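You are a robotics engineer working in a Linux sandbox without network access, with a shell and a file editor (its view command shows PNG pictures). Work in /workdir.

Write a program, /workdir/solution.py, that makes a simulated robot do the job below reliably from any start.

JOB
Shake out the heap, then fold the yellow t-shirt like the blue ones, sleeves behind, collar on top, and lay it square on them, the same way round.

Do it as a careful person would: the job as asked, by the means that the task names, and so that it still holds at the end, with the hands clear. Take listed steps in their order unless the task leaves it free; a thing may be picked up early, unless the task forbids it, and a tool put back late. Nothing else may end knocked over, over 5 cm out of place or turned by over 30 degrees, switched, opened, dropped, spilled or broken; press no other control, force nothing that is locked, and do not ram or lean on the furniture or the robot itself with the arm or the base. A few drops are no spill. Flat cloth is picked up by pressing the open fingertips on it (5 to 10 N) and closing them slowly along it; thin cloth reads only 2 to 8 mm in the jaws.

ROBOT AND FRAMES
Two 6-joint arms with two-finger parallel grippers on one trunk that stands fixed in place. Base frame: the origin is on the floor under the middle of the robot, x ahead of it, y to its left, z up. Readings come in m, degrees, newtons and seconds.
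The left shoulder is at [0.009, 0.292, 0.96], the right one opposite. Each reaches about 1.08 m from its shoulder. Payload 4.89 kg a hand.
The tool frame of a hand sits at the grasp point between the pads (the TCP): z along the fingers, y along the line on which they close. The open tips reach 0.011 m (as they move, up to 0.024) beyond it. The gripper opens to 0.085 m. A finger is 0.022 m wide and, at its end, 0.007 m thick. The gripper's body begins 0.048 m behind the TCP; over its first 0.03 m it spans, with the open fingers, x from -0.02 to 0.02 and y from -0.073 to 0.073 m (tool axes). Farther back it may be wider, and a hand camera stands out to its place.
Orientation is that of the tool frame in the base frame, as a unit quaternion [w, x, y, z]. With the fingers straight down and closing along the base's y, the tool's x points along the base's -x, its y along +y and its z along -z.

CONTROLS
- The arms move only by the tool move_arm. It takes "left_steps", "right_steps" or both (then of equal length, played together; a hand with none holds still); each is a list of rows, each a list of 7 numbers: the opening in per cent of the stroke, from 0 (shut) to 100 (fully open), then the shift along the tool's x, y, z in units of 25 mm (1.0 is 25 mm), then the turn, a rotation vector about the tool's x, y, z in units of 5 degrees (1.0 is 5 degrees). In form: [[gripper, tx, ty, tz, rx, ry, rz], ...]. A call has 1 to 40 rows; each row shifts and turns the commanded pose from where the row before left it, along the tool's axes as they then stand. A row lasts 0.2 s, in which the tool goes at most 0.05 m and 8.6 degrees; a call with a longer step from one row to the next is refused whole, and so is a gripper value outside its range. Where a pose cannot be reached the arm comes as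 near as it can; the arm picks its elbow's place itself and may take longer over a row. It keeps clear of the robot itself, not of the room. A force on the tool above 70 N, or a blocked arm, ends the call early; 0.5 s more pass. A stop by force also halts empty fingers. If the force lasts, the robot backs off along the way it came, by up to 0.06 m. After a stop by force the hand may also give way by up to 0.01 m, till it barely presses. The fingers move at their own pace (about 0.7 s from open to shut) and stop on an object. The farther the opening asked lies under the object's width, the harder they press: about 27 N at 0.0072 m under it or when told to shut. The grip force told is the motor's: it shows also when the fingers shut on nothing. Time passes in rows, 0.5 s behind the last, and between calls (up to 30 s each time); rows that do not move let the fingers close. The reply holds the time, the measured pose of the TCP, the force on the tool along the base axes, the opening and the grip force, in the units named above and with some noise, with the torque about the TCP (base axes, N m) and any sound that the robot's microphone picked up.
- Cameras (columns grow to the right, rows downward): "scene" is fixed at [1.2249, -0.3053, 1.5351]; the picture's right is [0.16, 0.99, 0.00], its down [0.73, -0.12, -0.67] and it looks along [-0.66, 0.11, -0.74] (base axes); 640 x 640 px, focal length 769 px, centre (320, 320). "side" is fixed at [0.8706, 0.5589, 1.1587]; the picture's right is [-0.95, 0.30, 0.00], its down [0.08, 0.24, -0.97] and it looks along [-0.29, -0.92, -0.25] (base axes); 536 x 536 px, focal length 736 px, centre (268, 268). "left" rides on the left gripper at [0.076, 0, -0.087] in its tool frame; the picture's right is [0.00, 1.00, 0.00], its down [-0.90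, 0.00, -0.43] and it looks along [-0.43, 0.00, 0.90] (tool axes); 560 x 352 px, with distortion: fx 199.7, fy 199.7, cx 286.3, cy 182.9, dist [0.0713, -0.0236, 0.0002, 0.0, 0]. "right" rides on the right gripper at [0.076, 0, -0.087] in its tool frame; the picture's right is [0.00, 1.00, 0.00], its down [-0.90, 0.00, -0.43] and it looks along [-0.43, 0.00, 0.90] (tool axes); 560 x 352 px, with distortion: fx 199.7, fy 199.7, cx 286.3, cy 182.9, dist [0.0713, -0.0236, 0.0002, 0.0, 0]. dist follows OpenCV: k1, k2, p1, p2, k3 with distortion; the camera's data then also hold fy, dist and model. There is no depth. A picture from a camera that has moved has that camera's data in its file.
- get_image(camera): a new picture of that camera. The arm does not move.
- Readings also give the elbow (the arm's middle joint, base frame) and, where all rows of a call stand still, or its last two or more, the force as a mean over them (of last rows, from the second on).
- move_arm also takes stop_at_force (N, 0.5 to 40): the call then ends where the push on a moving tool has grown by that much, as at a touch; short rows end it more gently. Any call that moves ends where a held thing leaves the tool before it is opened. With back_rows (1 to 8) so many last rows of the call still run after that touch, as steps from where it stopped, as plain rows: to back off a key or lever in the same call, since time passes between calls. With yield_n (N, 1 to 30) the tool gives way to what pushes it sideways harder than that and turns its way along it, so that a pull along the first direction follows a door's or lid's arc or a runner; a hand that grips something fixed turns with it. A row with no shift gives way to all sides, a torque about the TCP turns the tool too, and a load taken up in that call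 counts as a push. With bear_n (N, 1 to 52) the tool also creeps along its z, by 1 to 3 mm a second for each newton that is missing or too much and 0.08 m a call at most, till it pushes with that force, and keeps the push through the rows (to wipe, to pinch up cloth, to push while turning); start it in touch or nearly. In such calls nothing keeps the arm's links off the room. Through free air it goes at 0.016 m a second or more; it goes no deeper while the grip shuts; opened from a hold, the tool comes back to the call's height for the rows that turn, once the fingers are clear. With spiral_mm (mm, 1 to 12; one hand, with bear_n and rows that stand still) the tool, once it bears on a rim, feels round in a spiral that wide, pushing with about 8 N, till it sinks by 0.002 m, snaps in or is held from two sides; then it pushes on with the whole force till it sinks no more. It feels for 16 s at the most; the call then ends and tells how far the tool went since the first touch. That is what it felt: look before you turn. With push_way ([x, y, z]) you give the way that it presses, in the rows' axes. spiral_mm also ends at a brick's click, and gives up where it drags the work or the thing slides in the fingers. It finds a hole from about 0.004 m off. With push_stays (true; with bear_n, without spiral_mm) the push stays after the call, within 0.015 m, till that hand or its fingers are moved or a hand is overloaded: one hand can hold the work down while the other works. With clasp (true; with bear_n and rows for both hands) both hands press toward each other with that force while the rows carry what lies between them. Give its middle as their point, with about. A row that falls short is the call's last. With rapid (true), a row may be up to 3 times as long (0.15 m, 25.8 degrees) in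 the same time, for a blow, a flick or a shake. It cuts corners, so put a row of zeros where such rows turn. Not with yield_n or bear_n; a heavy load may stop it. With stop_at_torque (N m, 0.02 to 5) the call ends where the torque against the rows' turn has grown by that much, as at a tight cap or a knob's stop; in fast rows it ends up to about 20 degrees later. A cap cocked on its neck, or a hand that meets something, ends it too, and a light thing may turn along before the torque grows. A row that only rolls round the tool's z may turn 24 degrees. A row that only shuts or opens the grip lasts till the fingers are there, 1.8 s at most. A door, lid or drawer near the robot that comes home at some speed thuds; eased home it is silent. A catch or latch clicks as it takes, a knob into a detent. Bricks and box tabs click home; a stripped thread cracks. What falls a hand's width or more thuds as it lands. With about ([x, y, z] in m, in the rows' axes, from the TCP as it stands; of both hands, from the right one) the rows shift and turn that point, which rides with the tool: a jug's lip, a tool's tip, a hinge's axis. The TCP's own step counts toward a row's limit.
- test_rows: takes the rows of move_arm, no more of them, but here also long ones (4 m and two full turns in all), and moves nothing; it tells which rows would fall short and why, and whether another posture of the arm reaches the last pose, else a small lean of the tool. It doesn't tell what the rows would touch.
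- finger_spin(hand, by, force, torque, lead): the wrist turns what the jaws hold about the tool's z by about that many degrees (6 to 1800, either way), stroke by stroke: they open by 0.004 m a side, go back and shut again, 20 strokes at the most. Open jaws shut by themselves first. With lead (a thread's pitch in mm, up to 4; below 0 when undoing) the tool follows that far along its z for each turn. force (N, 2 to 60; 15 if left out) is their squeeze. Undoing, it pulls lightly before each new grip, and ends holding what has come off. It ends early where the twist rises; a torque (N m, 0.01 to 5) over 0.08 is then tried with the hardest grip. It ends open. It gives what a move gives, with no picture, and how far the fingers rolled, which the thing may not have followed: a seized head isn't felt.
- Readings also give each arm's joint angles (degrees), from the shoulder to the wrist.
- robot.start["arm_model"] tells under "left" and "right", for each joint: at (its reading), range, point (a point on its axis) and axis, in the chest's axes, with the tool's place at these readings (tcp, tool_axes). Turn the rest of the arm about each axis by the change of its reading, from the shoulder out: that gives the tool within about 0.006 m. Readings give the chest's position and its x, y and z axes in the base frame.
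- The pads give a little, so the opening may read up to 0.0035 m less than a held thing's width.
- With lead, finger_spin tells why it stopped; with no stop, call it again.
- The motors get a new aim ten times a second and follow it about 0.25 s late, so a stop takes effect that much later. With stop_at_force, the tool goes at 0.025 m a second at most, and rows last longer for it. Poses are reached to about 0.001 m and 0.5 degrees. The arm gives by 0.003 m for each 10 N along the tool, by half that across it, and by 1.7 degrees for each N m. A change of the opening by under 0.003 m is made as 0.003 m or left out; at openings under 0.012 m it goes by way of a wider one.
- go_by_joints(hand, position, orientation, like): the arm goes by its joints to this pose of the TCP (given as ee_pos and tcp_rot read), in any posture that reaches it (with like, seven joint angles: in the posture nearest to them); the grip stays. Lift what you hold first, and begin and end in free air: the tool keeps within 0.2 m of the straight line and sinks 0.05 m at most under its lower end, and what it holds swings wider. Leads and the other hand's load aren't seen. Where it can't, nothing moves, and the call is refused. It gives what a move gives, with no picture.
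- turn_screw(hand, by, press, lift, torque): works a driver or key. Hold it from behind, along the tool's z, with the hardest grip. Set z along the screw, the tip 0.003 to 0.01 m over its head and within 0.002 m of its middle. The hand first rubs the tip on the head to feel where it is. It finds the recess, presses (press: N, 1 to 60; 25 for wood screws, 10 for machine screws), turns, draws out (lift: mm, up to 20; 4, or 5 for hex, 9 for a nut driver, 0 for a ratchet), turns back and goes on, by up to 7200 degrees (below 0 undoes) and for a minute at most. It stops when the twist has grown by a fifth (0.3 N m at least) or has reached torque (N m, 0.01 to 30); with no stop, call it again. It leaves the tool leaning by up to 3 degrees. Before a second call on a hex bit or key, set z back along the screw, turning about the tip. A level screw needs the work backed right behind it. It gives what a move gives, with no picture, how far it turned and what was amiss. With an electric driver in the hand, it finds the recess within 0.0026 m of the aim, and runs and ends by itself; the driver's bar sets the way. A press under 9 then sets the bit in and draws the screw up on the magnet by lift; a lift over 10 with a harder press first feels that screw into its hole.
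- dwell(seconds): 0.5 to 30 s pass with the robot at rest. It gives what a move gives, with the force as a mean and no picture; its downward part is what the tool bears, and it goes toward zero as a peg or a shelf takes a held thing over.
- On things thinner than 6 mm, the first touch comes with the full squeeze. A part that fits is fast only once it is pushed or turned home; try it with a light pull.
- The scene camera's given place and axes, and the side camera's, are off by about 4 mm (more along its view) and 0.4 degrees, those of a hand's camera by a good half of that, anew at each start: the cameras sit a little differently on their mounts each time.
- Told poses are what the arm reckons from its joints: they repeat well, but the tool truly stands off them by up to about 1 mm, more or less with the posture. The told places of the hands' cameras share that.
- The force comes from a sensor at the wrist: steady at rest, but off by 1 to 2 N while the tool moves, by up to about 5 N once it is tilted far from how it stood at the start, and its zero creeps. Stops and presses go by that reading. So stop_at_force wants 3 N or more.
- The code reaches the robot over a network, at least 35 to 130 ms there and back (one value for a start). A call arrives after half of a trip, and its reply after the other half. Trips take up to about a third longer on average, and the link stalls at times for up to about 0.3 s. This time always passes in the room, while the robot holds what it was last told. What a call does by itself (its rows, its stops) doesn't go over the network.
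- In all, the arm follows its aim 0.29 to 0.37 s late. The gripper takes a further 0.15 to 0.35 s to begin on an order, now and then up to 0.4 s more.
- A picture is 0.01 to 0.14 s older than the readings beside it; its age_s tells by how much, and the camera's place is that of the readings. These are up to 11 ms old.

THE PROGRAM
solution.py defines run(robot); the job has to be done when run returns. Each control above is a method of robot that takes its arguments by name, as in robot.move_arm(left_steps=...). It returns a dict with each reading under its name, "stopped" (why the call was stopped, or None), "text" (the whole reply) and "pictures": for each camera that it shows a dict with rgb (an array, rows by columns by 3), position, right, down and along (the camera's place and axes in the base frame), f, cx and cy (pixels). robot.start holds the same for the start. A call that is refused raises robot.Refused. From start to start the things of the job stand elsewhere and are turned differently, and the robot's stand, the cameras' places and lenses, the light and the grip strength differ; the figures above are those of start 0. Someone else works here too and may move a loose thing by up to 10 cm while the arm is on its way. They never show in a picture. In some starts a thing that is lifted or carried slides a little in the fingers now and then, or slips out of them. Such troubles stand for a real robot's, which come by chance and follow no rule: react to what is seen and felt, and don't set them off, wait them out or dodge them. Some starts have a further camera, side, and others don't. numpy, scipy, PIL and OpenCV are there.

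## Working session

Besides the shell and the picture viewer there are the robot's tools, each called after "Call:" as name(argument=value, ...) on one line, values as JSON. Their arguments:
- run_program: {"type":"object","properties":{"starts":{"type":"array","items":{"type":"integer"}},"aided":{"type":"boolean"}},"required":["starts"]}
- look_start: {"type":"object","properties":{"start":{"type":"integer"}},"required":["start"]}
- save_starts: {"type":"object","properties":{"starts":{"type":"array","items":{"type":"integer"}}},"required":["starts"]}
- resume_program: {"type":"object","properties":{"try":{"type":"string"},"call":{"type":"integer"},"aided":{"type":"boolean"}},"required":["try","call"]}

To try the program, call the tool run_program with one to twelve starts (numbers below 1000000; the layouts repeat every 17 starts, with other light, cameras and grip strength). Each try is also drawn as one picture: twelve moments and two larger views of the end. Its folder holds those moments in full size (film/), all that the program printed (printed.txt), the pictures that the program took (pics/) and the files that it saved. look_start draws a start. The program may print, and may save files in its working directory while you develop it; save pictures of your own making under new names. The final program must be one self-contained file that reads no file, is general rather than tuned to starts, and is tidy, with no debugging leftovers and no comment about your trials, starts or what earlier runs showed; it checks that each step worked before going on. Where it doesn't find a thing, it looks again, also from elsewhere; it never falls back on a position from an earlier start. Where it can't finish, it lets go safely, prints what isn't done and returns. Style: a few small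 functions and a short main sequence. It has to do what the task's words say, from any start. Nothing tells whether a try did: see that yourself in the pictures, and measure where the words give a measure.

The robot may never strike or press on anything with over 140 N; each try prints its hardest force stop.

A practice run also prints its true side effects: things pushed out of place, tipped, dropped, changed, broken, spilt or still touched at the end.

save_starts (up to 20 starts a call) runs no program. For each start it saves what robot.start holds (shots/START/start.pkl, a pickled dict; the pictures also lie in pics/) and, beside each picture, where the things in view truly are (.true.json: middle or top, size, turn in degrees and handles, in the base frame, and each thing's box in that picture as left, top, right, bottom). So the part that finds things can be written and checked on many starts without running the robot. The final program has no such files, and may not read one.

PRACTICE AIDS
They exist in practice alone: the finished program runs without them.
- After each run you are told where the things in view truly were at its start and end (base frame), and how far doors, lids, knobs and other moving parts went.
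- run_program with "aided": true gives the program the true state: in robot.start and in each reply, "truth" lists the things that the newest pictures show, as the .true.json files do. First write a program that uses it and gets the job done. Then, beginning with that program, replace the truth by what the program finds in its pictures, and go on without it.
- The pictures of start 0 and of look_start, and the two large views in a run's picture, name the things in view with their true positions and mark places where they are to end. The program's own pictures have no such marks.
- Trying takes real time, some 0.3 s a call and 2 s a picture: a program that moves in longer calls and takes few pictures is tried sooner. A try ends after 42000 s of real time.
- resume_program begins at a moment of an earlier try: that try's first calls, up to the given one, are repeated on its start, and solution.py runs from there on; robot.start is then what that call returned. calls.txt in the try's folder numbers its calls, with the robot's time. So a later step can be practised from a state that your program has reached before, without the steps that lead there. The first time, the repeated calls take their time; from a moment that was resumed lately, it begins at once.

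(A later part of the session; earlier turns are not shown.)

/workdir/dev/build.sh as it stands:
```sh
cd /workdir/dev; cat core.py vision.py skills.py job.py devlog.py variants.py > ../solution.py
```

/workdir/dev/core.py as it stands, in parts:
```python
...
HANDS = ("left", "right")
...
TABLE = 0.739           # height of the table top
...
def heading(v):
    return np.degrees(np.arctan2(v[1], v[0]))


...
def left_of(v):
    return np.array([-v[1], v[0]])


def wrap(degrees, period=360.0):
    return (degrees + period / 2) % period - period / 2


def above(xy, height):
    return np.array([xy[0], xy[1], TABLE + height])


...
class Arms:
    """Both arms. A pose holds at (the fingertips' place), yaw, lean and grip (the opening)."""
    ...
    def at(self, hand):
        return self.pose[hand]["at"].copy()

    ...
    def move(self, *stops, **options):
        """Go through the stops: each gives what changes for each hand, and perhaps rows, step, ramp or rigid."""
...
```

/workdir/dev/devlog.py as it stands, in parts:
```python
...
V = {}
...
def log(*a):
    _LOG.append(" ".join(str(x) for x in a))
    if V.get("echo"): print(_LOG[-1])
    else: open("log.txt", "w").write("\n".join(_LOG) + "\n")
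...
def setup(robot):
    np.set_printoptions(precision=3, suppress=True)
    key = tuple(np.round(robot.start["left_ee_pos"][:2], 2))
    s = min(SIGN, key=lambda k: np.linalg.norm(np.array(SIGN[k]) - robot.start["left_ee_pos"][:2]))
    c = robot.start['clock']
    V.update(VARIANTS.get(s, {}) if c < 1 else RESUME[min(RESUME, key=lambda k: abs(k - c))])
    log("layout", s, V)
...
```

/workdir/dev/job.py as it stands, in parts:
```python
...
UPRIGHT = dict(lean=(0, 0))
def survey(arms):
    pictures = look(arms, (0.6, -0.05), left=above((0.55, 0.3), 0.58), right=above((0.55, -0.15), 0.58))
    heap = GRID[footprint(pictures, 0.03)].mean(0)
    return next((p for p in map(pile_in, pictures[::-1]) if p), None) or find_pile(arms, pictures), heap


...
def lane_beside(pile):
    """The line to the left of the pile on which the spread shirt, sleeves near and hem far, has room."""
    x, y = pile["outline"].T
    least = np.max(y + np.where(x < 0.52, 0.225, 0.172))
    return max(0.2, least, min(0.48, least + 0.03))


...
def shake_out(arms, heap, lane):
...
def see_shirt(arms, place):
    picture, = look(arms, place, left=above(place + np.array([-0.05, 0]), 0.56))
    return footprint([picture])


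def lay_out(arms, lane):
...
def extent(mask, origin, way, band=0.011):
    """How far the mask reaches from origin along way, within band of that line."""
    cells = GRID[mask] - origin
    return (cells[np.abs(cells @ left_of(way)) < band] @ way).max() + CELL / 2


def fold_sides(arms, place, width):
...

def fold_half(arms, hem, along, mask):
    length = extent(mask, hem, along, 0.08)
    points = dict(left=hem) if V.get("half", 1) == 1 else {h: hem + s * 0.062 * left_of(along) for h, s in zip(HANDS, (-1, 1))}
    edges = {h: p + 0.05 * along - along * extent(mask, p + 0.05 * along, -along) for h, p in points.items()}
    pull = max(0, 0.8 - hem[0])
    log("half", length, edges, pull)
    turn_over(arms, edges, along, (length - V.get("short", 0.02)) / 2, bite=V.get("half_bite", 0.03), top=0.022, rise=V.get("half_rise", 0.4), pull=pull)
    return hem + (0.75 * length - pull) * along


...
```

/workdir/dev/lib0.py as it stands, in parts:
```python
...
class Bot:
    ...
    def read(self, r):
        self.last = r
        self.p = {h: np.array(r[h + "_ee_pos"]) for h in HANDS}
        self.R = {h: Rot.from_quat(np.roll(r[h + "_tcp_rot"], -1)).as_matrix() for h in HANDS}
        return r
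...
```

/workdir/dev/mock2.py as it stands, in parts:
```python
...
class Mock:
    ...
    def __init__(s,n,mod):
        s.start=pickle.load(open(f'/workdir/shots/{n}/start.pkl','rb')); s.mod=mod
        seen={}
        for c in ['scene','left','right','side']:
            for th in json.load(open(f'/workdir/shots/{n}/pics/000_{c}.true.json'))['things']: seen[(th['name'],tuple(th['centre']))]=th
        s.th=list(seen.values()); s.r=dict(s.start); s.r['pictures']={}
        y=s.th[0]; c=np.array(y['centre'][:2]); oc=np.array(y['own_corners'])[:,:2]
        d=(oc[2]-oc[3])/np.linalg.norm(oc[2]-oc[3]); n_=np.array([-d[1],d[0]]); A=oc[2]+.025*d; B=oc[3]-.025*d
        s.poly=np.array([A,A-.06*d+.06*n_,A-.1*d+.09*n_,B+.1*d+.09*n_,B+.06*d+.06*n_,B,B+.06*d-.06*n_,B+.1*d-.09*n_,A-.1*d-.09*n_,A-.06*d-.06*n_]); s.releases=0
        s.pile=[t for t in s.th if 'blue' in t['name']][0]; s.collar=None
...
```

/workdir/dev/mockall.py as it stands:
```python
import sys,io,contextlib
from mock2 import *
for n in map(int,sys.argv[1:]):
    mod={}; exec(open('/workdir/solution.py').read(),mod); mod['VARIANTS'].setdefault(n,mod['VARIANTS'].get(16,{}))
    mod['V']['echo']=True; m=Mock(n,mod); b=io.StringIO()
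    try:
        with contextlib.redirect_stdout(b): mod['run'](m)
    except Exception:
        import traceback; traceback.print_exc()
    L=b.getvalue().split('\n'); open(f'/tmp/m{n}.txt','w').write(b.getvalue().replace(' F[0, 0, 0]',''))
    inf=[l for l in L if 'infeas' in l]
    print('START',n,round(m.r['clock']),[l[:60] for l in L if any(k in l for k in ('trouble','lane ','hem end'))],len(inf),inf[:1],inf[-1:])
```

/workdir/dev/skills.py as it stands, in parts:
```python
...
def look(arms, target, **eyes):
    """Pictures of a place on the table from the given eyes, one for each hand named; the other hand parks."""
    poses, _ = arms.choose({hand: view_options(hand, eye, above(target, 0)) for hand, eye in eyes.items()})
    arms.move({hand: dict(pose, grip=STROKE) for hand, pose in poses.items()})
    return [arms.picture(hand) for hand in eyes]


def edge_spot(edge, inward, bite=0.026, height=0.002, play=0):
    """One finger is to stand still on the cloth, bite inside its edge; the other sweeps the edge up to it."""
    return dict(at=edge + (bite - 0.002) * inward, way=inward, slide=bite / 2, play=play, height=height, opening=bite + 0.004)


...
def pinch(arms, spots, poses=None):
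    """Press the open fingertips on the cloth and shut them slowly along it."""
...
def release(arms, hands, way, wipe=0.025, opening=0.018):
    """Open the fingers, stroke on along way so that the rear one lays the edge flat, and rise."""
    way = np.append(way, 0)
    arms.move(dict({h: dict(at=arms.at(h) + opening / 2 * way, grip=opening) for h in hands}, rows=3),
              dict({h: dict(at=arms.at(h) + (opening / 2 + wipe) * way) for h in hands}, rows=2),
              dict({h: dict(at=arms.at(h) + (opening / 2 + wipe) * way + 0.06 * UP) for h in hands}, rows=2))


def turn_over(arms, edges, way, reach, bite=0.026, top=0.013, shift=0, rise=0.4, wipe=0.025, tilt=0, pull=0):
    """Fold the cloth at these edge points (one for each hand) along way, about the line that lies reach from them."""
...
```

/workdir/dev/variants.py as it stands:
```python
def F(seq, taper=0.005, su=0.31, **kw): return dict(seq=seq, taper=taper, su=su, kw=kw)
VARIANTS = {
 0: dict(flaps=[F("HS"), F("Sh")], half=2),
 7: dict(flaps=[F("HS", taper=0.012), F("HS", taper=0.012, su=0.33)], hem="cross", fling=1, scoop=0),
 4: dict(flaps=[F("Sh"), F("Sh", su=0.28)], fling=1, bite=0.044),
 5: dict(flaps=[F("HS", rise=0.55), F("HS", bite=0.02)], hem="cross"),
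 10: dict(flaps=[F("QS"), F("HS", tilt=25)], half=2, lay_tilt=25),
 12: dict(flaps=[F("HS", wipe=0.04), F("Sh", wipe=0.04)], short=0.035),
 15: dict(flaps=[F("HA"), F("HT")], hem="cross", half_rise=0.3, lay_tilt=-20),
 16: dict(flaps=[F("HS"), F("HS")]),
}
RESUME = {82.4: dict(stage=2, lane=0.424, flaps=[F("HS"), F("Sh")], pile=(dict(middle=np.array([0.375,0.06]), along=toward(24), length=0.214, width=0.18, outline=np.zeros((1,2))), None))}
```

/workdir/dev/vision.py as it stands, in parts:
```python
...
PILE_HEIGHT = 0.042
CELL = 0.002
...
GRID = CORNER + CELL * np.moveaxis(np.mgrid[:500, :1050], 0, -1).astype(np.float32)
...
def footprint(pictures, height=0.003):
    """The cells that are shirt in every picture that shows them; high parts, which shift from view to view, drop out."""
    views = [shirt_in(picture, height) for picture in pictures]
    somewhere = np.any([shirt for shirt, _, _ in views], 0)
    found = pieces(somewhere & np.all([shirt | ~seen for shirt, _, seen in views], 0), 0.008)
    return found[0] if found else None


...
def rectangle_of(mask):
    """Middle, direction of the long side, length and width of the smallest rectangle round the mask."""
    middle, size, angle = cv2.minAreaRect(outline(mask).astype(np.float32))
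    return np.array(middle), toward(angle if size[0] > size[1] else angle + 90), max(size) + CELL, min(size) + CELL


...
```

```bash
cd /workdir/dev; python3 - <<'E'
s=open('job.py').read()
i=s.index("def fold_half"); 
s=s[:i]+'''def band_of(mask, toward_collar):
    """Middle, direction toward the collar, length and width of the folded shirt."""
    middle, along, _, _ = rectangle_of(mask)
    along = max((along, -along, left_of(along), -left_of(along)), key=lambda way: way @ toward_collar)
    axes = np.c_[along, left_of(along)]
    low, high = np.percentile(GRID[mask] @ axes, [0.3, 99.7], axis=0)
    return dict(middle=axes @ (low + high) / 2, along=along, length=high[0] - low[0] + CELL, width=high[1] - low[1] + CELL, mask=mask)


def end_points(band, end, grab):
    """Two points on the band's collar end (1) or other end (-1), one for each hand."""
    lines = [band["middle"] + side * grab * left_of(band["along"]) for side in (-1, 1)]
    return {hand: line + end * band["along"] * extent(band["mask"], line, end * band["along"]) for hand, line in zip(HANDS, lines)}


def fold_half(arms, band):
    edges = end_points(band, -1, V.get("half_grab", 0.062))
    log("half", band["length"], edges)
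    turn_over(arms, edges, band["along"], (band["length"] - V.get("short", 0.0)) / 2, bite=V.get("half_bite", 0.03), top=V.get("half_top", 0.022), rise=V.get("half_rise", 0.4))


def take_by_collar(arms, band, pile):
    """Pinch the band at its collar end; gives the poses that hold that end at a given place along the pile and over it."""
    along, bite = band["along"], V.get("bite", 0.04)
    spots = {hand: dict(edge_spot(edge, -along, bite, 0.006), tilt=-V.get("scoop", 8) * along, yaw=90 * side)
             for (hand, edge), side in zip(end_points(band, 1, V.get("grab", 0.066)).items(), (-1, 1))}
    pinch(arms, spots)
    turn = wrap(heading(pile["along"]) - heading(-along))
    collar = band["middle"] + band["length"] / 2 * along
    held = {h: dict(arms.pose[h], local=(arms.at(h)[:2] - collar) @ np.c_[along, left_of(along)]) for h in HANDS}
    log("held", {h: p["local"] for h, p in held.items()})
    def over_pile(ahead, height, **rest):
        return dict({h: dict(at=above(pile["middle"] + (p["local"][0] + ahead) * pile["along"] - p["local"][1] * left_of(pile["along"]), PILE_HEIGHT + height),
                             yaw=p["yaw"] + turn, lean=-V.get("lay_tilt", 0) * pile["along"] * (height < 0.1)) for h, p in held.items()}, **rest)
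    return over_pile


def raised(arms, shift, height):
    return {h: dict(at=arms.at(h) + np.append(shift, height), **UPRIGHT) for h in HANDS}


def inspect(arms, pile):
    arms.picture("scene")
    release(arms, HANDS, pile["along"], wipe=V.get("last_wipe", 0.03), opening=0.026)
    look(arms, pile["middle"], right=above(pile["middle"] - (0.02, 0), 0.36))
    look(arms, pile["middle"], left=above(pile["middle"] + (0, 0.3), 0.2))
    arms.picture("scene")


def stack(arms, band, pile):
    length = band["length"]
    log("packet", band["middle"], length, band["width"])
    over_pile = take_by_collar(arms, band, pile)
    arms.move(raised(arms, -0.1 * band["along"], 0.15), raised(arms, -0.12 * band["along"], 0.29))
    arms.move(over_pile(-length / 2 + 0.01, length + 0.04))
    arms.picture("scene")
    arms.move(over_pile(-length / 2 + 0.01, length - 0.01, step=0.03), over_pile(length / 2 - 0.03, 0.045, step=0.03), over_pile(length / 2, V.get("last", 0.02), step=0.02))
    inspect(arms, pile)


def z_lay(arms, band, pile):
    length = band["length"]
    half = length / 2 + 0.008
    over_pile = take_by_collar(arms, band, pile)
    hang = length - 0.035
    arms.move(raised(arms, -0.22 * band["along"], 0.26), raised(arms, -0.3 * band["along"], hang + 0.08))
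    arms.move(over_pile(half / 2 + 0.035, hang + 0.035))
    arms.picture("scene")
    arms.move(over_pile(half / 2 + 0.035, hang + 0.01, step=0.03), over_pile(-half / 2 + 0.02, hang - half + 0.02, step=0.03))
    arms.picture("scene")
    arms.move(over_pile(0, half * 0.7, step=0.03), over_pile(half / 2 - 0.03, 0.05, step=0.03), over_pile(half / 2, V.get("last", 0.02), step=0.02))
    inspect(arms, pile)


def run(robot):
    setup(robot)  # DEV
    arms = Arms(robot)
    try:
        pile, heap = V["pile"] if "pile" in V else survey(arms)
        log("pile", pile["middle"], pile["along"], pile["length"], pile["width"], "heap", heap)
        half = np.array([pile["length"], pile["width"]]) / 2
        arms.blocks = [(pile["middle"], pile["along"], half, TABLE + PILE_HEIGHT)]
        lane = V.get("lane") or lane_beside(pile)
        log("lane", lane)
        place, near = np.array([0.56, lane]), np.array([-1.0, 0])
        if V.get("stage", 0) < 1: shake_out(arms, heap, lane)
        if V.get("stage", 0) < 2: lay_out(arms, lane)
        if V.get("stage", 0) < 3: fold_sides(arms, place, V.get("width", 0.18))
        band = band_of(see_shirt(arms, place), near)
        if V.get("way") == "Z":
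            return z_lay(arms, band, pile)
        if V.get("stage", 0) < 4: fold_half(arms, band)
        picture, = look(arms, place, left=above(place - (0.1, 0), 0.42))
        stack(arms, band_of(footprint([picture], 0.012), near), pile)
    except Trouble as trouble:
        print("trouble", trouble)
        arms.picture("left"); arms.picture("scene")
'''
open('job.py','w').write(s)
open('variants.py','w').write('''def F(seq, taper=0.005, su=0.31, **kw): return dict(seq=seq, taper=taper, su=su, kw=kw)
VARIANTS = {16: dict(flaps=[F("Sh"), F("Sh")]), 4: dict(flaps=[F("Sh"), F("Sh")], way="Z")}
P4 = (dict(middle=np.array([0.464, -0.022]), along=np.array([0.985, 0.171]), length=0.214, width=0.18), None)
RESUME = {122.5: dict(stage=3, lane=0.33, pile=P4, way="Z"), 122.7: dict(stage=3, lane=0.33, pile=P4)}
''')
E
sh build.sh; python3 mockall.py 4 10; tail -n 22 /tmp/m4.txt | cut -c1-200
```

```text
START 4 135 ['lane 0.33100000000000007', 'hem end 0.755'] 0 [] []
START 10 145 ['lane 0.2', 'hem end 0.755'] 0 [] []
[    3s  106.0] 10r l:[0.582, 0.331, 1.186] y0 l[-2, 0] w85.0 r:[0.45, -0.35, 1.1] y0 l[0, 0] w85.0 
   pic left
[    3s  106.8]  1r l:[0.582, 0.331, 1.186] y0 l[-2, 0] w85.0 r:[0.45, -0.35, 1.1] y0 l[0, 0] w85.0 
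   pic left
[    3s  110.4] 15r l:[0.369, 0.405, 0.817] y-90 l[8, 15] w44.0 r:[0.369, 0.273, 0.817] y90 l[8, 15] w44.0 
[    3s  111.8]  4r l:[0.369, 0.405, 0.748] y-90 l[8, 15] w44.0 r:[0.369, 0.273, 0.748] y90 l[8, 15] w44.0 
[    3s  113.6]  6r l:[0.389, 0.405, 0.748] y-90 l[8, 15] w4.0 r:[0.389, 0.273, 0.748] y90 l[8, 15] w4.0 
held {'left': array([-0.034, -0.075]), 'right': array([-0.034,  0.057])}
[    3s  115.6]  7r l:[0.582, 0.405, 0.976] y-90 l[1, 2] w4.0 r:[0.582, 0.273, 0.976] y90 l[6, 7] w4.0 
[    3s  117.4]  6r l:[0.689, 0.405, 1.223] y-90 l[0, 0] w4.0 r:[0.689, 0.273, 1.223] y90 l[12, 36] w4.0 
[    3s  119.6]  8r l:[0.561, 0.07, 1.211] y-80 l[0, 0] w4.0 r:[0.584, -0.06, 1.211] y100 l[0, 0] w4.0 
   pic scene
[    3s  122.6] 12r l:[0.327, 0.028, 0.973] y-80 l[0, 0] w4.0 r:[0.35, -0.102, 0.973] y100 l[0, 0] w4.0 
   pic scene
[    3s  125.6] 12r l:[0.527, 0.064, 0.801] y-80 l[0, 0] w4.0 r:[0.55, -0.066, 0.801] y100 l[0, 0] w4.0 
   pic scene
[    3s  127.6]  7r l:[0.569, 0.071, 0.861] y-80 l[0, 0] w26.0 r:[0.592, -0.059, 0.861] y100 l[0, 0] w26.0 
[    3s  131.6] 17r l:[0.45, 0.8, 1.1] y0 l[0, 0] w85.0 r:[0.512, -0.023, 0.983] y-0 l[-4, 0] w85.0 
   pic right
[    3s  135.2] 15r l:[0.528, 0.181, 0.87] y0 l[-7, -56] w85.0 r:[0.45, -0.35, 1.1] y0 l[0, 0] w85.0 
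   pic left
   pic scene
```

Call:
resume_program(try="006_start4", call=57, aided=true)

```text
start 4: the program ran to its end; ended at 172 s after 24 calls; force stops 0; side effects: none; picture: runs/007_start4/film.png
truly, at the start (base frame, m): small yellow t-shirt middle [0.762, -0.004, 0.772], its own corners (two of the hem, then the upper outer ends) [[0.683, 0.005, 0.741], [0.756, 0.0, 0.741], [0.793, -0.11, 0.741], [0.721, 0.081, 0.741]], the middle of its top edge [0.84, -0.042, 0.745], 20% lying open; folded blue t-shirt middle [0.469, -0.022, 0.771], turned -80.0 degrees; folded blue t-shirt middle [0.471, -0.024, 0.75], turned -83.0 degrees
truly, at the end (base frame, m): small yellow t-shirt middle [0.439, 0.025, 0.789], its own corners (two of the hem, then the upper outer ends) [[0.456, 0.029, 0.806], [0.48, -0.124, 0.78], [0.383, 0.063, 0.79], [0.414, 0.125, 0.755]], the middle of its top edge [0.42, 0.128, 0.742], 28% lying open; folded blue t-shirt middle [0.469, -0.022, 0.771], turned -80.0 degrees; folded blue t-shirt middle [0.471, -0.024, 0.75], turned -83.0 degrees
```

Call:
resume_program(try="006_start4", call=56, aided=true)

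```text
start 4: the program ran to its end; ended at 159 s after 19 calls; force stops 0; side effects: none; picture: runs/008_start4/film.png
truly, at the start (base frame, m): small yellow t-shirt middle [0.762, -0.004, 0.772], its own corners (two of the hem, then the upper outer ends) [[0.683, 0.005, 0.741], [0.756, 0.0, 0.741], [0.793, -0.11, 0.741], [0.721, 0.081, 0.741]], the middle of its top edge [0.84, -0.042, 0.745], 20% lying open; folded blue t-shirt middle [0.469, -0.022, 0.771], turned -80.0 degrees; folded blue t-shirt middle [0.471, -0.024, 0.75], turned -83.0 degrees
truly, at the end (base frame, m): small yellow t-shirt middle [0.475, -0.023, 0.796], its own corners (two of the hem, then the upper outer ends) [[0.593, 0.015, 0.778], [0.599, -0.114, 0.749], [0.462, -0.085, 0.793], [0.428, 0.047, 0.8]], the middle of its top edge [0.565, -0.001, 0.799], 28% lying open; folded blue t-shirt middle [0.469, -0.022, 0.771], turned -80.0 degrees; folded blue t-shirt middle [0.471, -0.024, 0.75], turned -83.0 degrees
```

```bash
cd /workdir; ls -ld --time-style=full-iso runs/00[7-9]*
```

```text
drwxr-xr-x 4 agent agent 4096 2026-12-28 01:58:16.812369320 +0000 runs/007_start4
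drwxr-xr-x 4 agent agent 4096 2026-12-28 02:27:29.168290624 +0000 runs/008_start4
```

View /workdir/runs/007_start4/film.png

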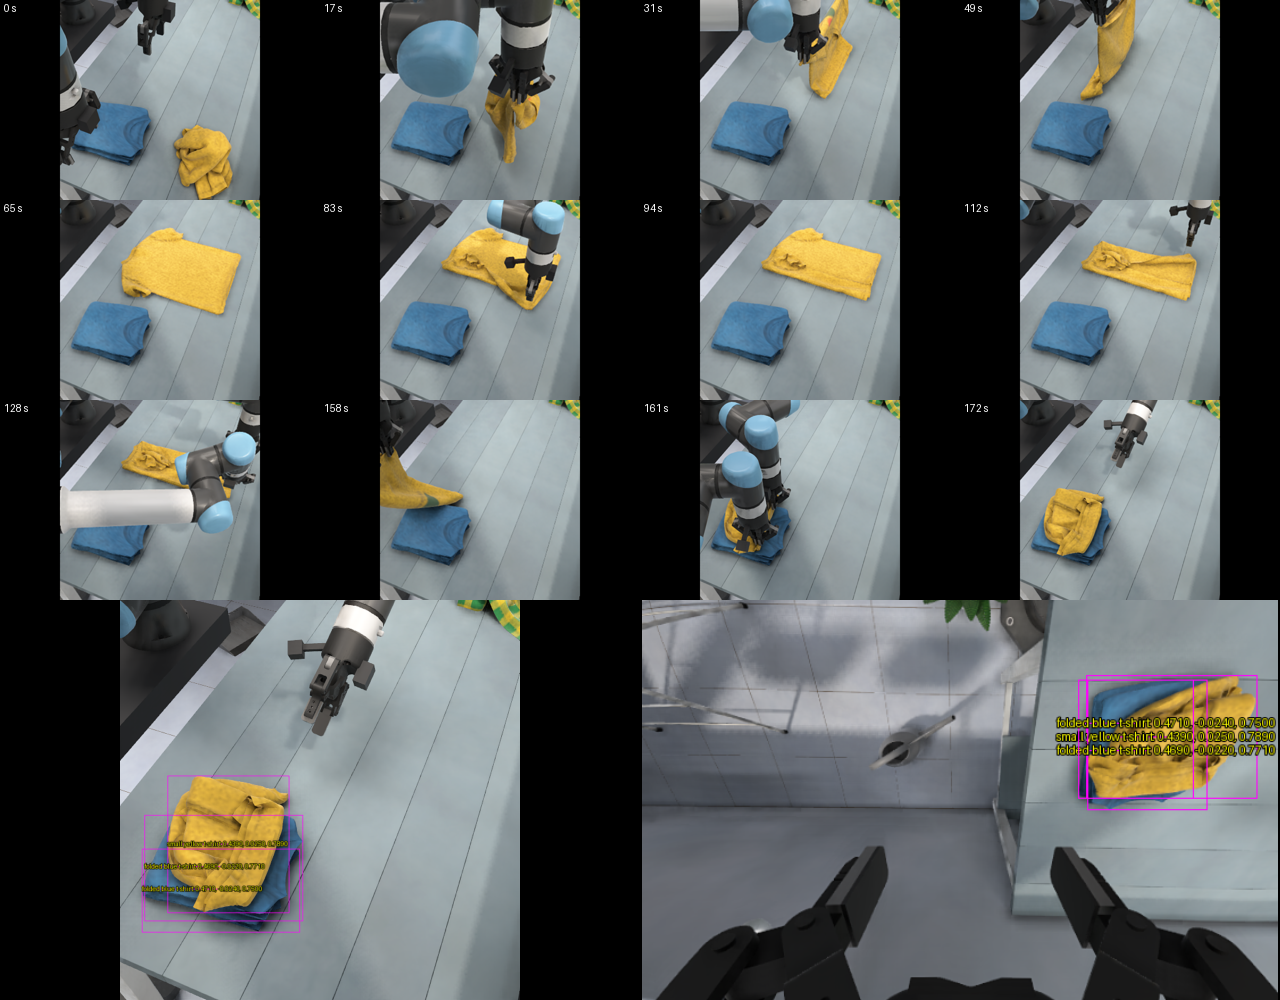

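View /workdir/runs/008_start4/film.png

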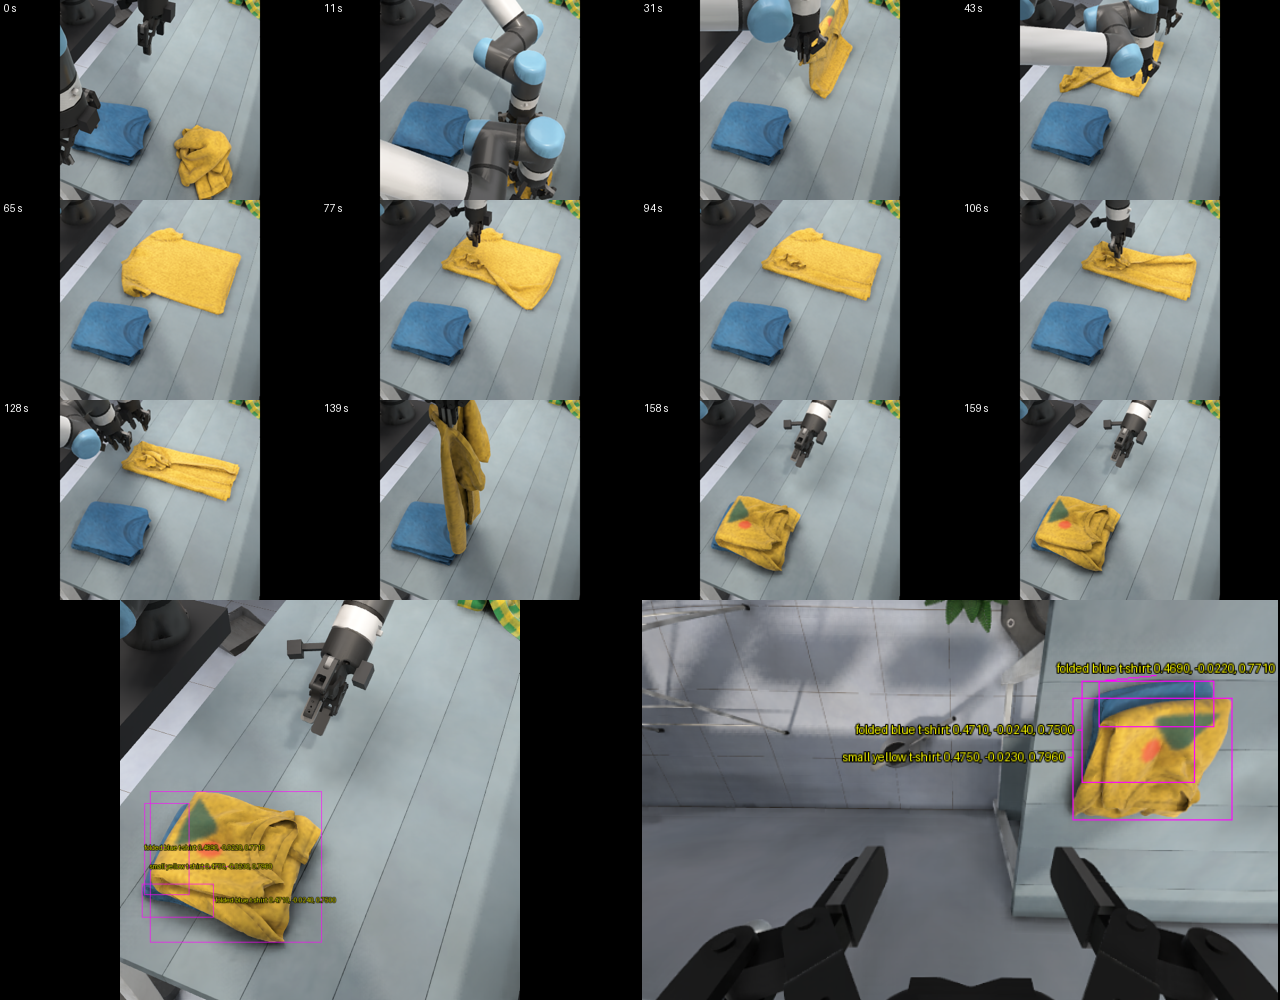

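```bash
cd /workdir; for r in 007 008; do sed -e "s/'own_corners/\n      /" runs/${r}_start4/log.txt | grep -v '^      ' | cut -c1-200; ls runs/${r}_start4/pics | grep png | tr '\n' ' '; done
```

```text
layout 12 {'stage': 3, 'lane': 0.33, 'pile': ({'middle': array([ 0.464, -0.022]), 'along': array([0.985, 0.171]), 'length': 0.214, 'width': 0.18}, None)}
pile [ 0.464 -0.022] [0.985 0.171] 0.214 0.18 heap None
lane 0.33
[ 1659s  123.7]  1r l:[0.582, 0.33, 1.185] y-0 l[-2, 0] w84.7 F[0.3, 0.2, 0.0] r:[0.45, -0.351, 1.1] y0 l[0, 0] w85.1 F[0.9, 0.3, 0.6] 
   truth left {'centre': [0.551, 0.329, 0.748], 'top_z': 0.783, 
half 0.4340000410079956 {'left': array([0.785, 0.393]), 'right': array([0.783, 0.269])}
[ 1669s  128.4] 17r l:[0.77, 0.393, 0.809] y-90 l[0, 0] w34.0 F[-0.6, -0.2, 0.4] r:[0.767, 0.277, 0.812] y-90 l[0, 30] w33.7 F[-0.1, 0.0, 2.5] 
[ 1684s  130.0]  4r l:[0.772, 0.393, 0.743] y-90 l[0, 0] w34.0 F[-0.2, -0.4, 3.5] r:[0.77, 0.276, 0.748] y-90 l[0, 30] w34.0 F[-0.8, 0.7, 4.0] 
[ 1729s  132.1]  6r l:[0.758, 0.393, 0.744] y-90 l[0, 0] w3.3 F[1.3, -0.2, 6.2] r:[0.756, 0.276, 0.748] y-90 l[0, 30] w3.7 F[0.8, 1.5, 7.5] 
[ 1804s  134.8]  9r l:[0.571, 0.392, 0.9] y-90 l[0, -6] w3.3 F[-0.8, 0.2, 0.3] r:[0.569, 0.273, 0.903] y-90 l[0, 15] w3.7 F[0.7, 1.4, 1.4] 
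[ 1870s  137.4]  9r l:[0.385, 0.393, 0.762] y-90 l[-6, -6] w3.3 F[-0.7, -0.1, 0.2] r:[0.382, 0.268, 0.762] y-90 l[6, 12] w3.7 F[0.1, 1.5, 2.2] 
[ 1911s  139.7]  7r l:[0.351, 0.393, 0.823] y-90 l[-6, -6] w18.5 F[-0.2, -0.3, -0.1] r:[0.348, 0.268, 0.822] y-90 l[6, 12] w18.5 F[-0.4, 1.0, 2.4] 
[ 1919s  143.5] 15r l:[0.549, 0.329, 1.058] y-0 l[6, 0] w85.1 F[-0.5, 0.2, -0.5] r:[0.452, -0.35, 1.103] y0 l[0, 0] w85.1 F[-0.9, 0.1, 1.1] 
   truth left {'centre': [0.465, 0.328, 0.754], 'top_z': 0.778, 
packet [0.48  0.329] 0.17400002074241638 0.18800004911422727
[ 1928s  147.7] 15r l:[0.411, 0.395, 0.817] y-90 l[8, 0] w44.4 F[-0.4, 0.1, -0.2] r:[0.408, 0.262, 0.813] y90 l[8, 0] w44.4 F[0.4, 1.3, 1.2] 
[ 1948s  149.3]  4r l:[0.411, 0.395, 0.749] y-90 l[8, 0] w44.8 F[-0.6, 0.0, 5.1] r:[0.412, 0.264, 0.748] y90 l[8, 0] w44.8 F[-0.5, 0.3, 6.7] 
[ 2025s  152.0]  6r l:[0.431, 0.395, 0.75] y-90 l[8, 0] w6.3 F[-1.0, -0.3, 6.0] r:[0.432, 0.263, 0.75] y90 l[8, 0] w3.7 F[0.3, 1.0, 4.7] 
held {'left': array([-0.038, -0.066]), 'right': array([-0.039,  0.066])}
[ 2082s  154.4]  8r l:[0.552, 0.394, 1.038] y-90 l[0, 0] w5.6 F[-0.1, 0.5, -0.6] r:[0.553, 0.264, 1.038] y90 l[0, 0] w3.7 F[0.1, 1.1, 0.9] 
[ 2153s  157.6] 10r l:[0.339, 0.024, 0.995] y-80 l[0, 0] w5.6 F[-0.2, 0.7, 0.3] r:[0.362, -0.106, 0.996] y100 l[0, 0] w3.7 F[0.6, 1.1, 0.3] 
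   truth scene {'centre': [0.388, 0.021, 0.86], 'top_z': 1.016, 
[ 2289s  160.6] 10r l:[0.5, 0.052, 0.801] y-80 l[0, 0] w5.6 F[-1.1, 0.2, 0.7] r:[0.523, -0.078, 0.802] y100 l[0, 0] w3.7 F[-0.6, 0.9, 1.6] 
   truth scene {'centre': [0.438, 0.024, 0.79], 'top_z': 0.837, 
[ 2346s  162.9]  7r l:[0.543, 0.058, 0.861] y-80 l[0, 0] w25.5 F[-0.2, 0.0, 0.2] r:[0.566, -0.071, 0.862] y100 l[0, 0] w26.3 F[0.1, 0.9, 0.2] 
[ 2355s  167.4] 18r l:[0.452, 0.801, 1.102] y0 l[0, 0] w85.1 F[0.3, 0.2, 0.1] r:[0.513, -0.021, 0.985] y-0 l[-4, 0] w85.1 F[-0.2, 0.8, 0.6] 
   truth right {'centre': [0.439, 0.025, 0.789], 'top_z': 0.837, 
[ 2363s  171.6] 15r l:[0.525, 0.181, 0.869] y0 l[-7, -56] w85.1 F[-2.9, 0.1, -1.4] r:[0.452, -0.349, 1.103] y0 l[0, 0] w85.1 F[0.5, 0.9, 1.0] 
   truth left {'centre': [0.439, 0.025, 0.789], 'top_z': 0.837, 
   truth scene {'centre': [0.439, 0.025, 0.789], 'top_z': 0.837, 
077_left.png 079_left.png 089_left.png 097_scene.png 099_scene.png 102_right.png 105_left.png 106_scene.png layout 12 {'stage': 3, 'lane': 0.33, 'pile': ({'middle': array([ 0.464, -0.022]), 'along': array([0.985, 0.171]), 'length': 0.214, 'width': 0.18}, None), 'way': 'Z'}
pile [ 0.464 -0.022] [0.985 0.171] 0.214 0.18 heap None
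lane 0.33
[ 1281s  123.6]  1r l:[0.582, 0.33, 1.185] y-0 l[-2, 0] w84.7 F[0.5, 0.2, -0.4] r:[0.45, -0.35, 1.1] y0 l[0, 0] w85.1 F[0.7, 0.2, 0.3] 
   truth left {'centre': [0.551, 0.329, 0.748], 'top_z': 0.783, 
[ 1289s  127.8] 15r l:[0.367, 0.407, 0.819] y-90 l[8, 15] w44.8 F[0.4, -0.1, 0.3] r:[0.356, 0.273, 0.816] y90 l[8, 15] w43.7 F[-0.6, 1.1, 2.3] 
[ 1299s  129.4]  4r l:[0.369, 0.405, 0.748] y-90 l[8, 15] w44.8 F[0.6, 0.4, 0.4] r:[0.36, 0.274, 0.748] y90 l[8, 15] w43.7 F[0.4, 0.9, 2.1] 
[ 1333s  131.5]  6r l:[0.389, 0.406, 0.747] y-90 l[8, 15] w4.1 F[-1.2, -0.4, 4.1] r:[0.38, 0.274, 0.747] y90 l[8, 15] w1.5 F[-1.2, 1.5, 2.4] 
held {'left': array([-0.041, -0.075]), 'right': array([-0.032,  0.057])}
[ 1376s  133.7]  7r l:[0.583, 0.405, 0.971] y-90 l[1, 2] w4.1 F[0.0, 0.3, -0.2] r:[0.574, 0.275, 0.973] y90 l[1, 7] w1.5 F[0.9, 0.8, 0.7] 
[ 1408s  135.9]  7r l:[0.691, 0.404, 1.222] y-90 l[0, 0] w4.1 F[-0.4, -0.2, -0.2] r:[0.683, 0.276, 1.223] y90 l[18, 30] w1.5 F[-1.7, 1.3, 2.7] 
[ 1455s  139.3]  8r l:[0.556, 0.072, 1.216] y-80 l[0, 0] w4.1 F[-0.1, -0.1, -0.2] r:[0.589, -0.058, 1.217] y100 l[0, 0] w1.5 F[0.3, 0.5, 0.2] 
   truth scene {'centre': [0.578, -0.007, 1.041], 'top_z': 1.24, 
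[ 1522s  143.6] 12r l:[0.318, 0.029, 0.977] y-80 l[0, 0] w4.1 F[0.3, 0.2, -0.4] r:[0.351, -0.101, 0.977] y100 l[0, 0] w1.5 F[1.0, 1.0, 0.5] 
   truth scene {'centre': [0.42, -0.034, 0.848], 'top_z': 0.996, 
[ 1606s  147.9] 12r l:[0.521, 0.063, 0.8] y-80 l[0, 0] w4.1 F[-0.7, 0.4, 1.0] r:[0.552, -0.065, 0.8] y100 l[0, 0] w1.5 F[0.0, 1.2, 1.2] 
   truth scene {'centre': [0.475, -0.023, 0.797], 'top_z': 0.842, 
[ 1650s  150.3]  7r l:[0.564, 0.07, 0.86] y-80 l[0, 0] w25.9 F[0.0, 0.2, -0.1] r:[0.594, -0.058, 0.86] y100 l[0, 0] w25.5 F[-0.1, 0.5, 0.8] 
[ 1660s  154.5] 17r l:[0.454, 0.8, 1.101] y0 l[0, 0] w85.1 F[-0.3, 0.2, -0.1] r:[0.513, -0.021, 0.983] y-0 l[-4, 0] w85.1 F[-0.4, 1.2, 0.6] 
   truth right {'centre': [0.475, -0.023, 0.796], 'top_z': 0.827, 
[ 1668s  158.5] 15r l:[0.523, 0.181, 0.869] y0 l[-7, -56] w84.7 F[-2.5, 0.6, -1.4] r:[0.452, -0.35, 1.102] y0 l[0, 0] w85.1 F[0.2, 1.3, 1.2] 
   truth left {'centre': [0.475, -0.023, 0.796], 'top_z': 0.827, 
   truth scene {'centre': [0.475, -0.023, 0.796], 'top_z': 0.827, 
078_left.png 087_scene.png 089_scene.png 091_scene.png 094_right.png 097_left.png 098_scene.png 
```

```bash
cd /workdir/dev; R=0.18 Z=0.755 python3 tops.py /tmp/a1.png 1 0.0007 007_start4:89; R=0.18 Z=0.80 python3 tops.py /tmp/a2.png 1 0.0007 008_start4:94; cd ../runs; python3 -c "
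import cv2,numpy as np
fs=['/tmp/a1.png','007_start4/pics/089_left.png','/tmp/a2.png','008_start4/pics/087_scene.png','008_start4/pics/089_scene.png','008_start4/pics/091_scene.png']
ims=[cv2.imread(f) for f in fs]; ims[1]=ims[1][:,104:456]
ims=[cv2.resize(i,(515,515)) for i in ims]
cv2.imwrite('/tmp/a.png',np.vstack([np.hstack(ims[:3]),np.hstack(ims[3:])]))
"; grep truth 007_start4/log.txt | sed -n 2p
```

```text
   truth left {'centre': [0.465, 0.328, 0.754], 'top_z': 0.778, 'own_corners': [[0.351, 0.374, 0.745], [0.357, 0.295, 0.746], [0.459, 0.293, 0.758], [0.48, 0.358, 0.75]], 'lies_open': 0.27, 'neck': [0.355, 0.328, 0.742]}
```

View /tmp/a.png

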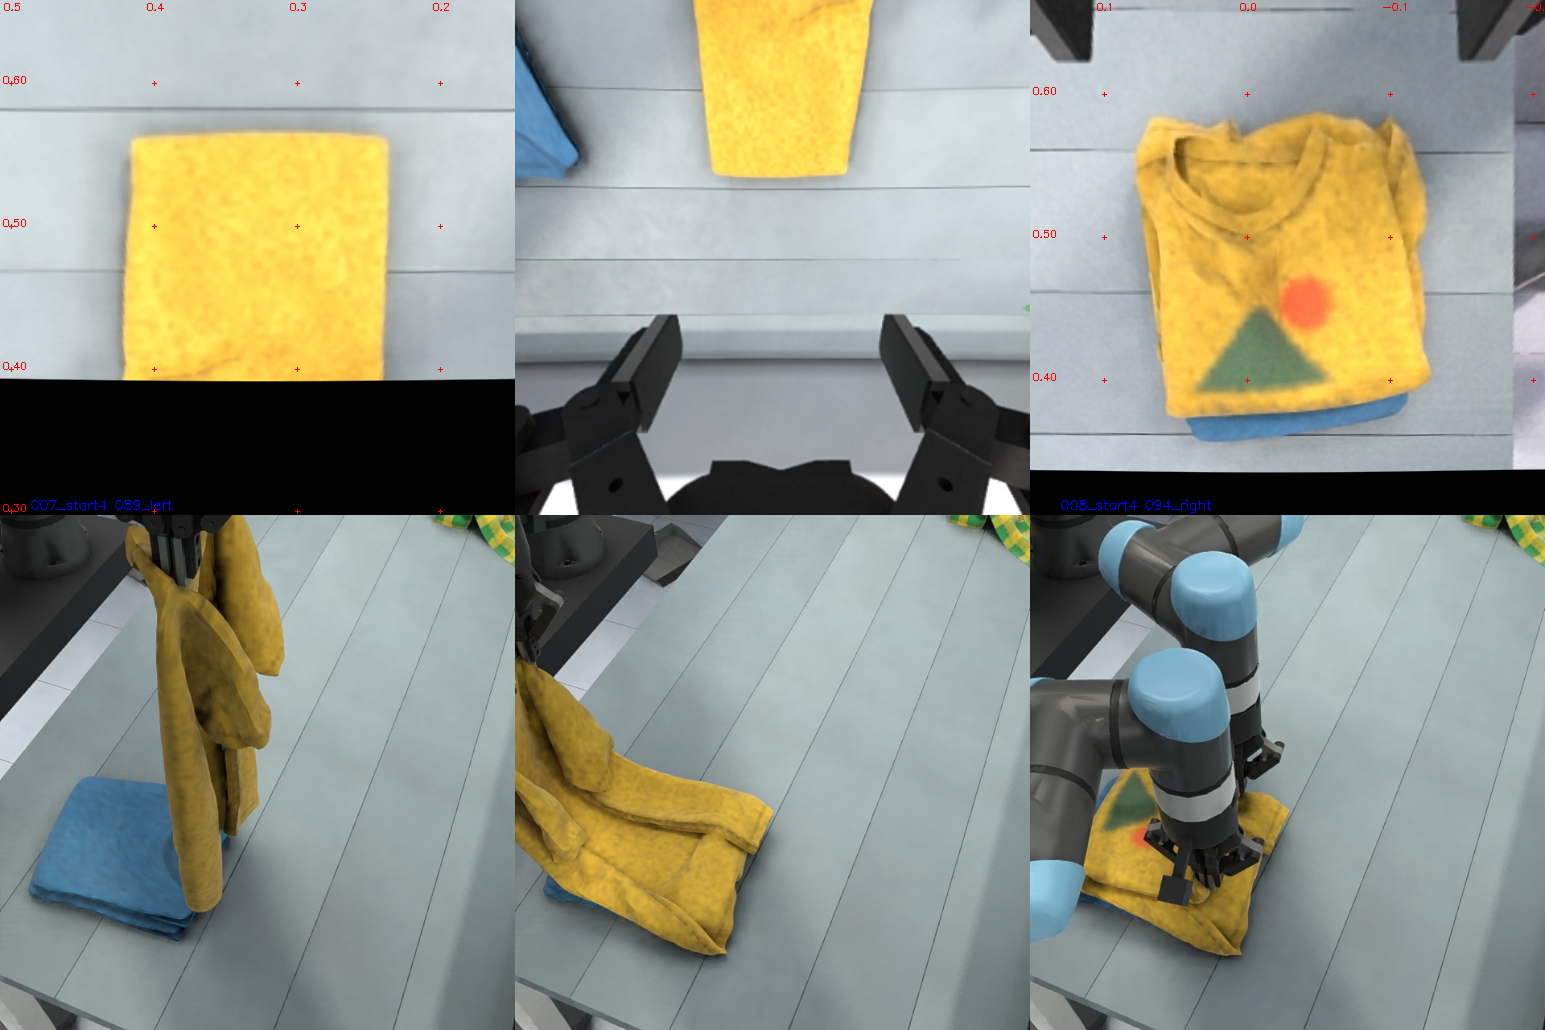

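```bash
cd /workdir/dev; python3 - <<'E'
s=open('job.py').read()
s=s.replace("""        picture, = look(arms, place, left=above(place - (0.1, 0), 0.42))
""","""        place = band["middle"] + band["length"] / 4 * band["along"]
        picture, = look(arms, place, left=above(place, 0.45))
""")
open('job.py','w').write(s)
E
sh build.sh; python3 mockall.py 10 9; grep -B3 -A3 packet /tmp/m10.txt | cut -c1-200
```

```text
START 10 146 ['lane 0.2', 'hem end 0.755'] 0 [] []
START 9 109 ['lane 0.436056927051954', 'hem end 0.755', 'trouble the cloth lies out of reach'] 0 [] []
[    3s  115.6]  7r l:[0.355, 0.262, 0.821] y-90 l[0, 0] w18.0 r:[0.355, 0.138, 0.821] y90 l[0, 0] w18.0 
[    3s  118.8] 13r l:[0.524, 0.2, 1.07] y0 l[-7, 0] w85.0 r:[0.45, -0.35, 1.1] y0 l[0, 0] w85.0 
   pic left
packet [0.487 0.2  ] 0.22799998116493225 0.18200000715255737
[    3s  122.0] 13r l:[0.387, 0.266, 0.815] y-90 l[8, 0] w44.0 r:[0.387, 0.134, 0.815] y90 l[8, 0] w44.0 
[    3s  123.4]  4r l:[0.387, 0.266, 0.746] y-90 l[8, 0] w44.0 r:[0.387, 0.134, 0.746] y90 l[8, 0] w44.0 
[    3s  125.2]  6r l:[0.407, 0.266, 0.746] y-90 l[8, 0] w4.0 r:[0.407, 0.134, 0.746] y90 l[8, 0] w4.0 
```

Call:
resume_program(try="006_start4", call=57, aided=true)

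```text
start 4: the program ran to its end; ended at 176 s after 24 calls; force stops 0; side effects: none; picture: runs/009_start4/film.png
truly, at the start (base frame, m): small yellow t-shirt middle [0.762, -0.004, 0.772], its own corners (two of the hem, then the upper outer ends) [[0.683, 0.005, 0.741], [0.756, 0.0, 0.741], [0.793, -0.11, 0.741], [0.721, 0.081, 0.741]], the middle of its top edge [0.84, -0.042, 0.745], 20% lying open; folded blue t-shirt middle [0.469, -0.022, 0.771], turned -80.0 degrees; folded blue t-shirt middle [0.471, -0.024, 0.75], turned -83.0 degrees
truly, at the end (base frame, m): small yellow t-shirt middle [0.409, 0.02, 0.784], its own corners (two of the hem, then the upper outer ends) [[0.533, 0.035, 0.804], [0.561, -0.041, 0.797], [0.317, 0.053, 0.779], [0.4, 0.056, 0.791]], the middle of its top edge [0.334, 0.136, 0.742], 39% lying open; folded blue t-shirt middle [0.469, -0.022, 0.771], turned -80.0 degrees; folded blue t-shirt middle [0.471, -0.024, 0.75], turned -83.0 degrees
```

```bash
cd /workdir; r=009; sed -e "s/'own_corners/\n      /" runs/${r}_start4/log.txt | grep -v '^      ' | cut -c1-200 | tail -n 22 | head -16; cd dev; R=0.18 Z=0.755 python3 tops.py /tmp/a1.png 1 0.0007 009_start4:89; cd ../runs; ls 009_start4/pics/*.png 009_start4/film; python3 -c "
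import cv2,numpy as np,glob
fs=['/tmp/a1.png']+sorted(glob.glob('009_start4/pics/*scene.png'))[:2]
ims=[cv2.imread(f) for f in fs]
ims=[cv2.resize(i,(515,515)) for i in ims]
cv2.imwrite('/tmp/a.png',np.hstack(ims[:3]))
"
```

```text
[   53s  131.9]  6r l:[0.757, 0.393, 0.744] y-90 l[0, 0] w3.7 F[1.8, -0.4, 5.4] r:[0.757, 0.277, 0.749] y-90 l[0, 30] w3.3 F[0.6, 0.7, 6.3] 
[  113s  135.6]  9r l:[0.572, 0.393, 0.901] y-90 l[0, -6] w3.3 F[-1.1, 0.0, -0.2] r:[0.57, 0.273, 0.903] y-90 l[0, 15] w3.3 F[0.2, 1.5, 1.9] 
[  173s  139.1]  9r l:[0.385, 0.393, 0.763] y-90 l[-6, -6] w3.3 F[-0.3, 0.1, 0.4] r:[0.383, 0.268, 0.762] y-90 l[6, 12] w3.3 F[-0.5, 0.7, 2.1] 
[  202s  141.4]  7r l:[0.351, 0.394, 0.822] y-90 l[-6, -6] w18.5 F[-0.5, 0.3, -0.4] r:[0.349, 0.268, 0.822] y-90 l[6, 12] w18.1 F[-0.6, 0.6, 1.8] 
[  208s  145.2] 15r l:[0.521, 0.33, 1.07] y0 l[-7, 0] w85.1 F[0.1, 0.3, -0.3] r:[0.452, -0.35, 1.103] y0 l[0, 0] w85.1 F[1.1, -0.1, 1.5] 
   truth left {'centre': [0.467, 0.329, 0.754], 'top_z': 0.784, 
packet [0.461 0.33 ] 0.21647435917372693 0.18771398355267088
[  216s  149.5] 15r l:[0.372, 0.391, 0.82] y-92 l[7, -20] w44.0 F[-1.6, -0.4, -0.8] r:[0.361, 0.266, 0.813] y88 l[8, 0] w44.4 F[0.6, 0.3, 2.1] 
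[  230s  151.1]  4r l:[0.371, 0.392, 0.751] y-92 l[7, -20] w44.0 F[-1.9, -0.3, -0.1] r:[0.366, 0.268, 0.747] y88 l[8, 0] w44.4 F[0.0, 0.8, 2.8] 
[  290s  154.1]  6r l:[0.391, 0.39, 0.75] y-92 l[7, -20] w4.8 F[-3.2, 1.5, 5.6] r:[0.386, 0.267, 0.747] y88 l[8, 0] w6.7 F[-0.3, 1.2, 5.8] 
held {'left': array([-0.037, -0.057]), 'right': array([-0.035,  0.066])}
[  363s  156.6]  8r l:[0.512, 0.385, 1.038] y-92 l[0, 0] w4.4 F[0.3, -0.1, -0.6] r:[0.506, 0.263, 1.034] y88 l[0, 0] w4.1 F[0.3, 0.7, 0.5] 
[  439s  159.6] 10r l:[0.32, 0.011, 1.038] y-80 l[0, 0] w4.4 F[0.3, 0.6, -0.2] r:[0.345, -0.109, 1.037] y100 l[0, 0] w4.1 F[0.6, 0.9, 1.0] 
   truth scene {'centre': [0.356, 0.018, 0.858], 'top_z': 1.058, 
[  542s  163.0] 12r l:[0.523, 0.046, 0.8] y-80 l[0, 0] w4.4 F[-0.5, 0.1, 0.2] r:[0.548, -0.074, 0.8] y100 l[0, 0] w4.1 F[0.4, 0.9, 0.3] 
   truth scene {'centre': [0.407, 0.019, 0.785], 'top_z': 0.835, 
009_start4/pics/078_left.png
009_start4/pics/080_left.png
009_start4/pics/090_left.png
009_start4/pics/098_scene.png
009_start4/pics/100_scene.png
009_start4/pics/103_right.png
009_start4/pics/106_left.png
009_start4/pics/107_scene.png

009_start4/film:
00_123s.png
01_130s.png
02_139s.png
03_139s.png
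04_149s.png
05_160s.png
06_160s.png
07_163s.png
08_176s.png
09_176s.png
10_176s.png
11_176s.pngTraceback (most recent call last):
  File "/workdir/dev/tops.py", line 26, in <module>
    montage(ims,cols,out)
    ~~~~~~~^^^^^^^^^^^^^^
  File "/workdir/dev/util.py", line 36, in montage
    h=max(i.shape[0] for i in ims); w=max(i.shape[1] for i in ims)
ValueError: max() iterable argument is empty
```

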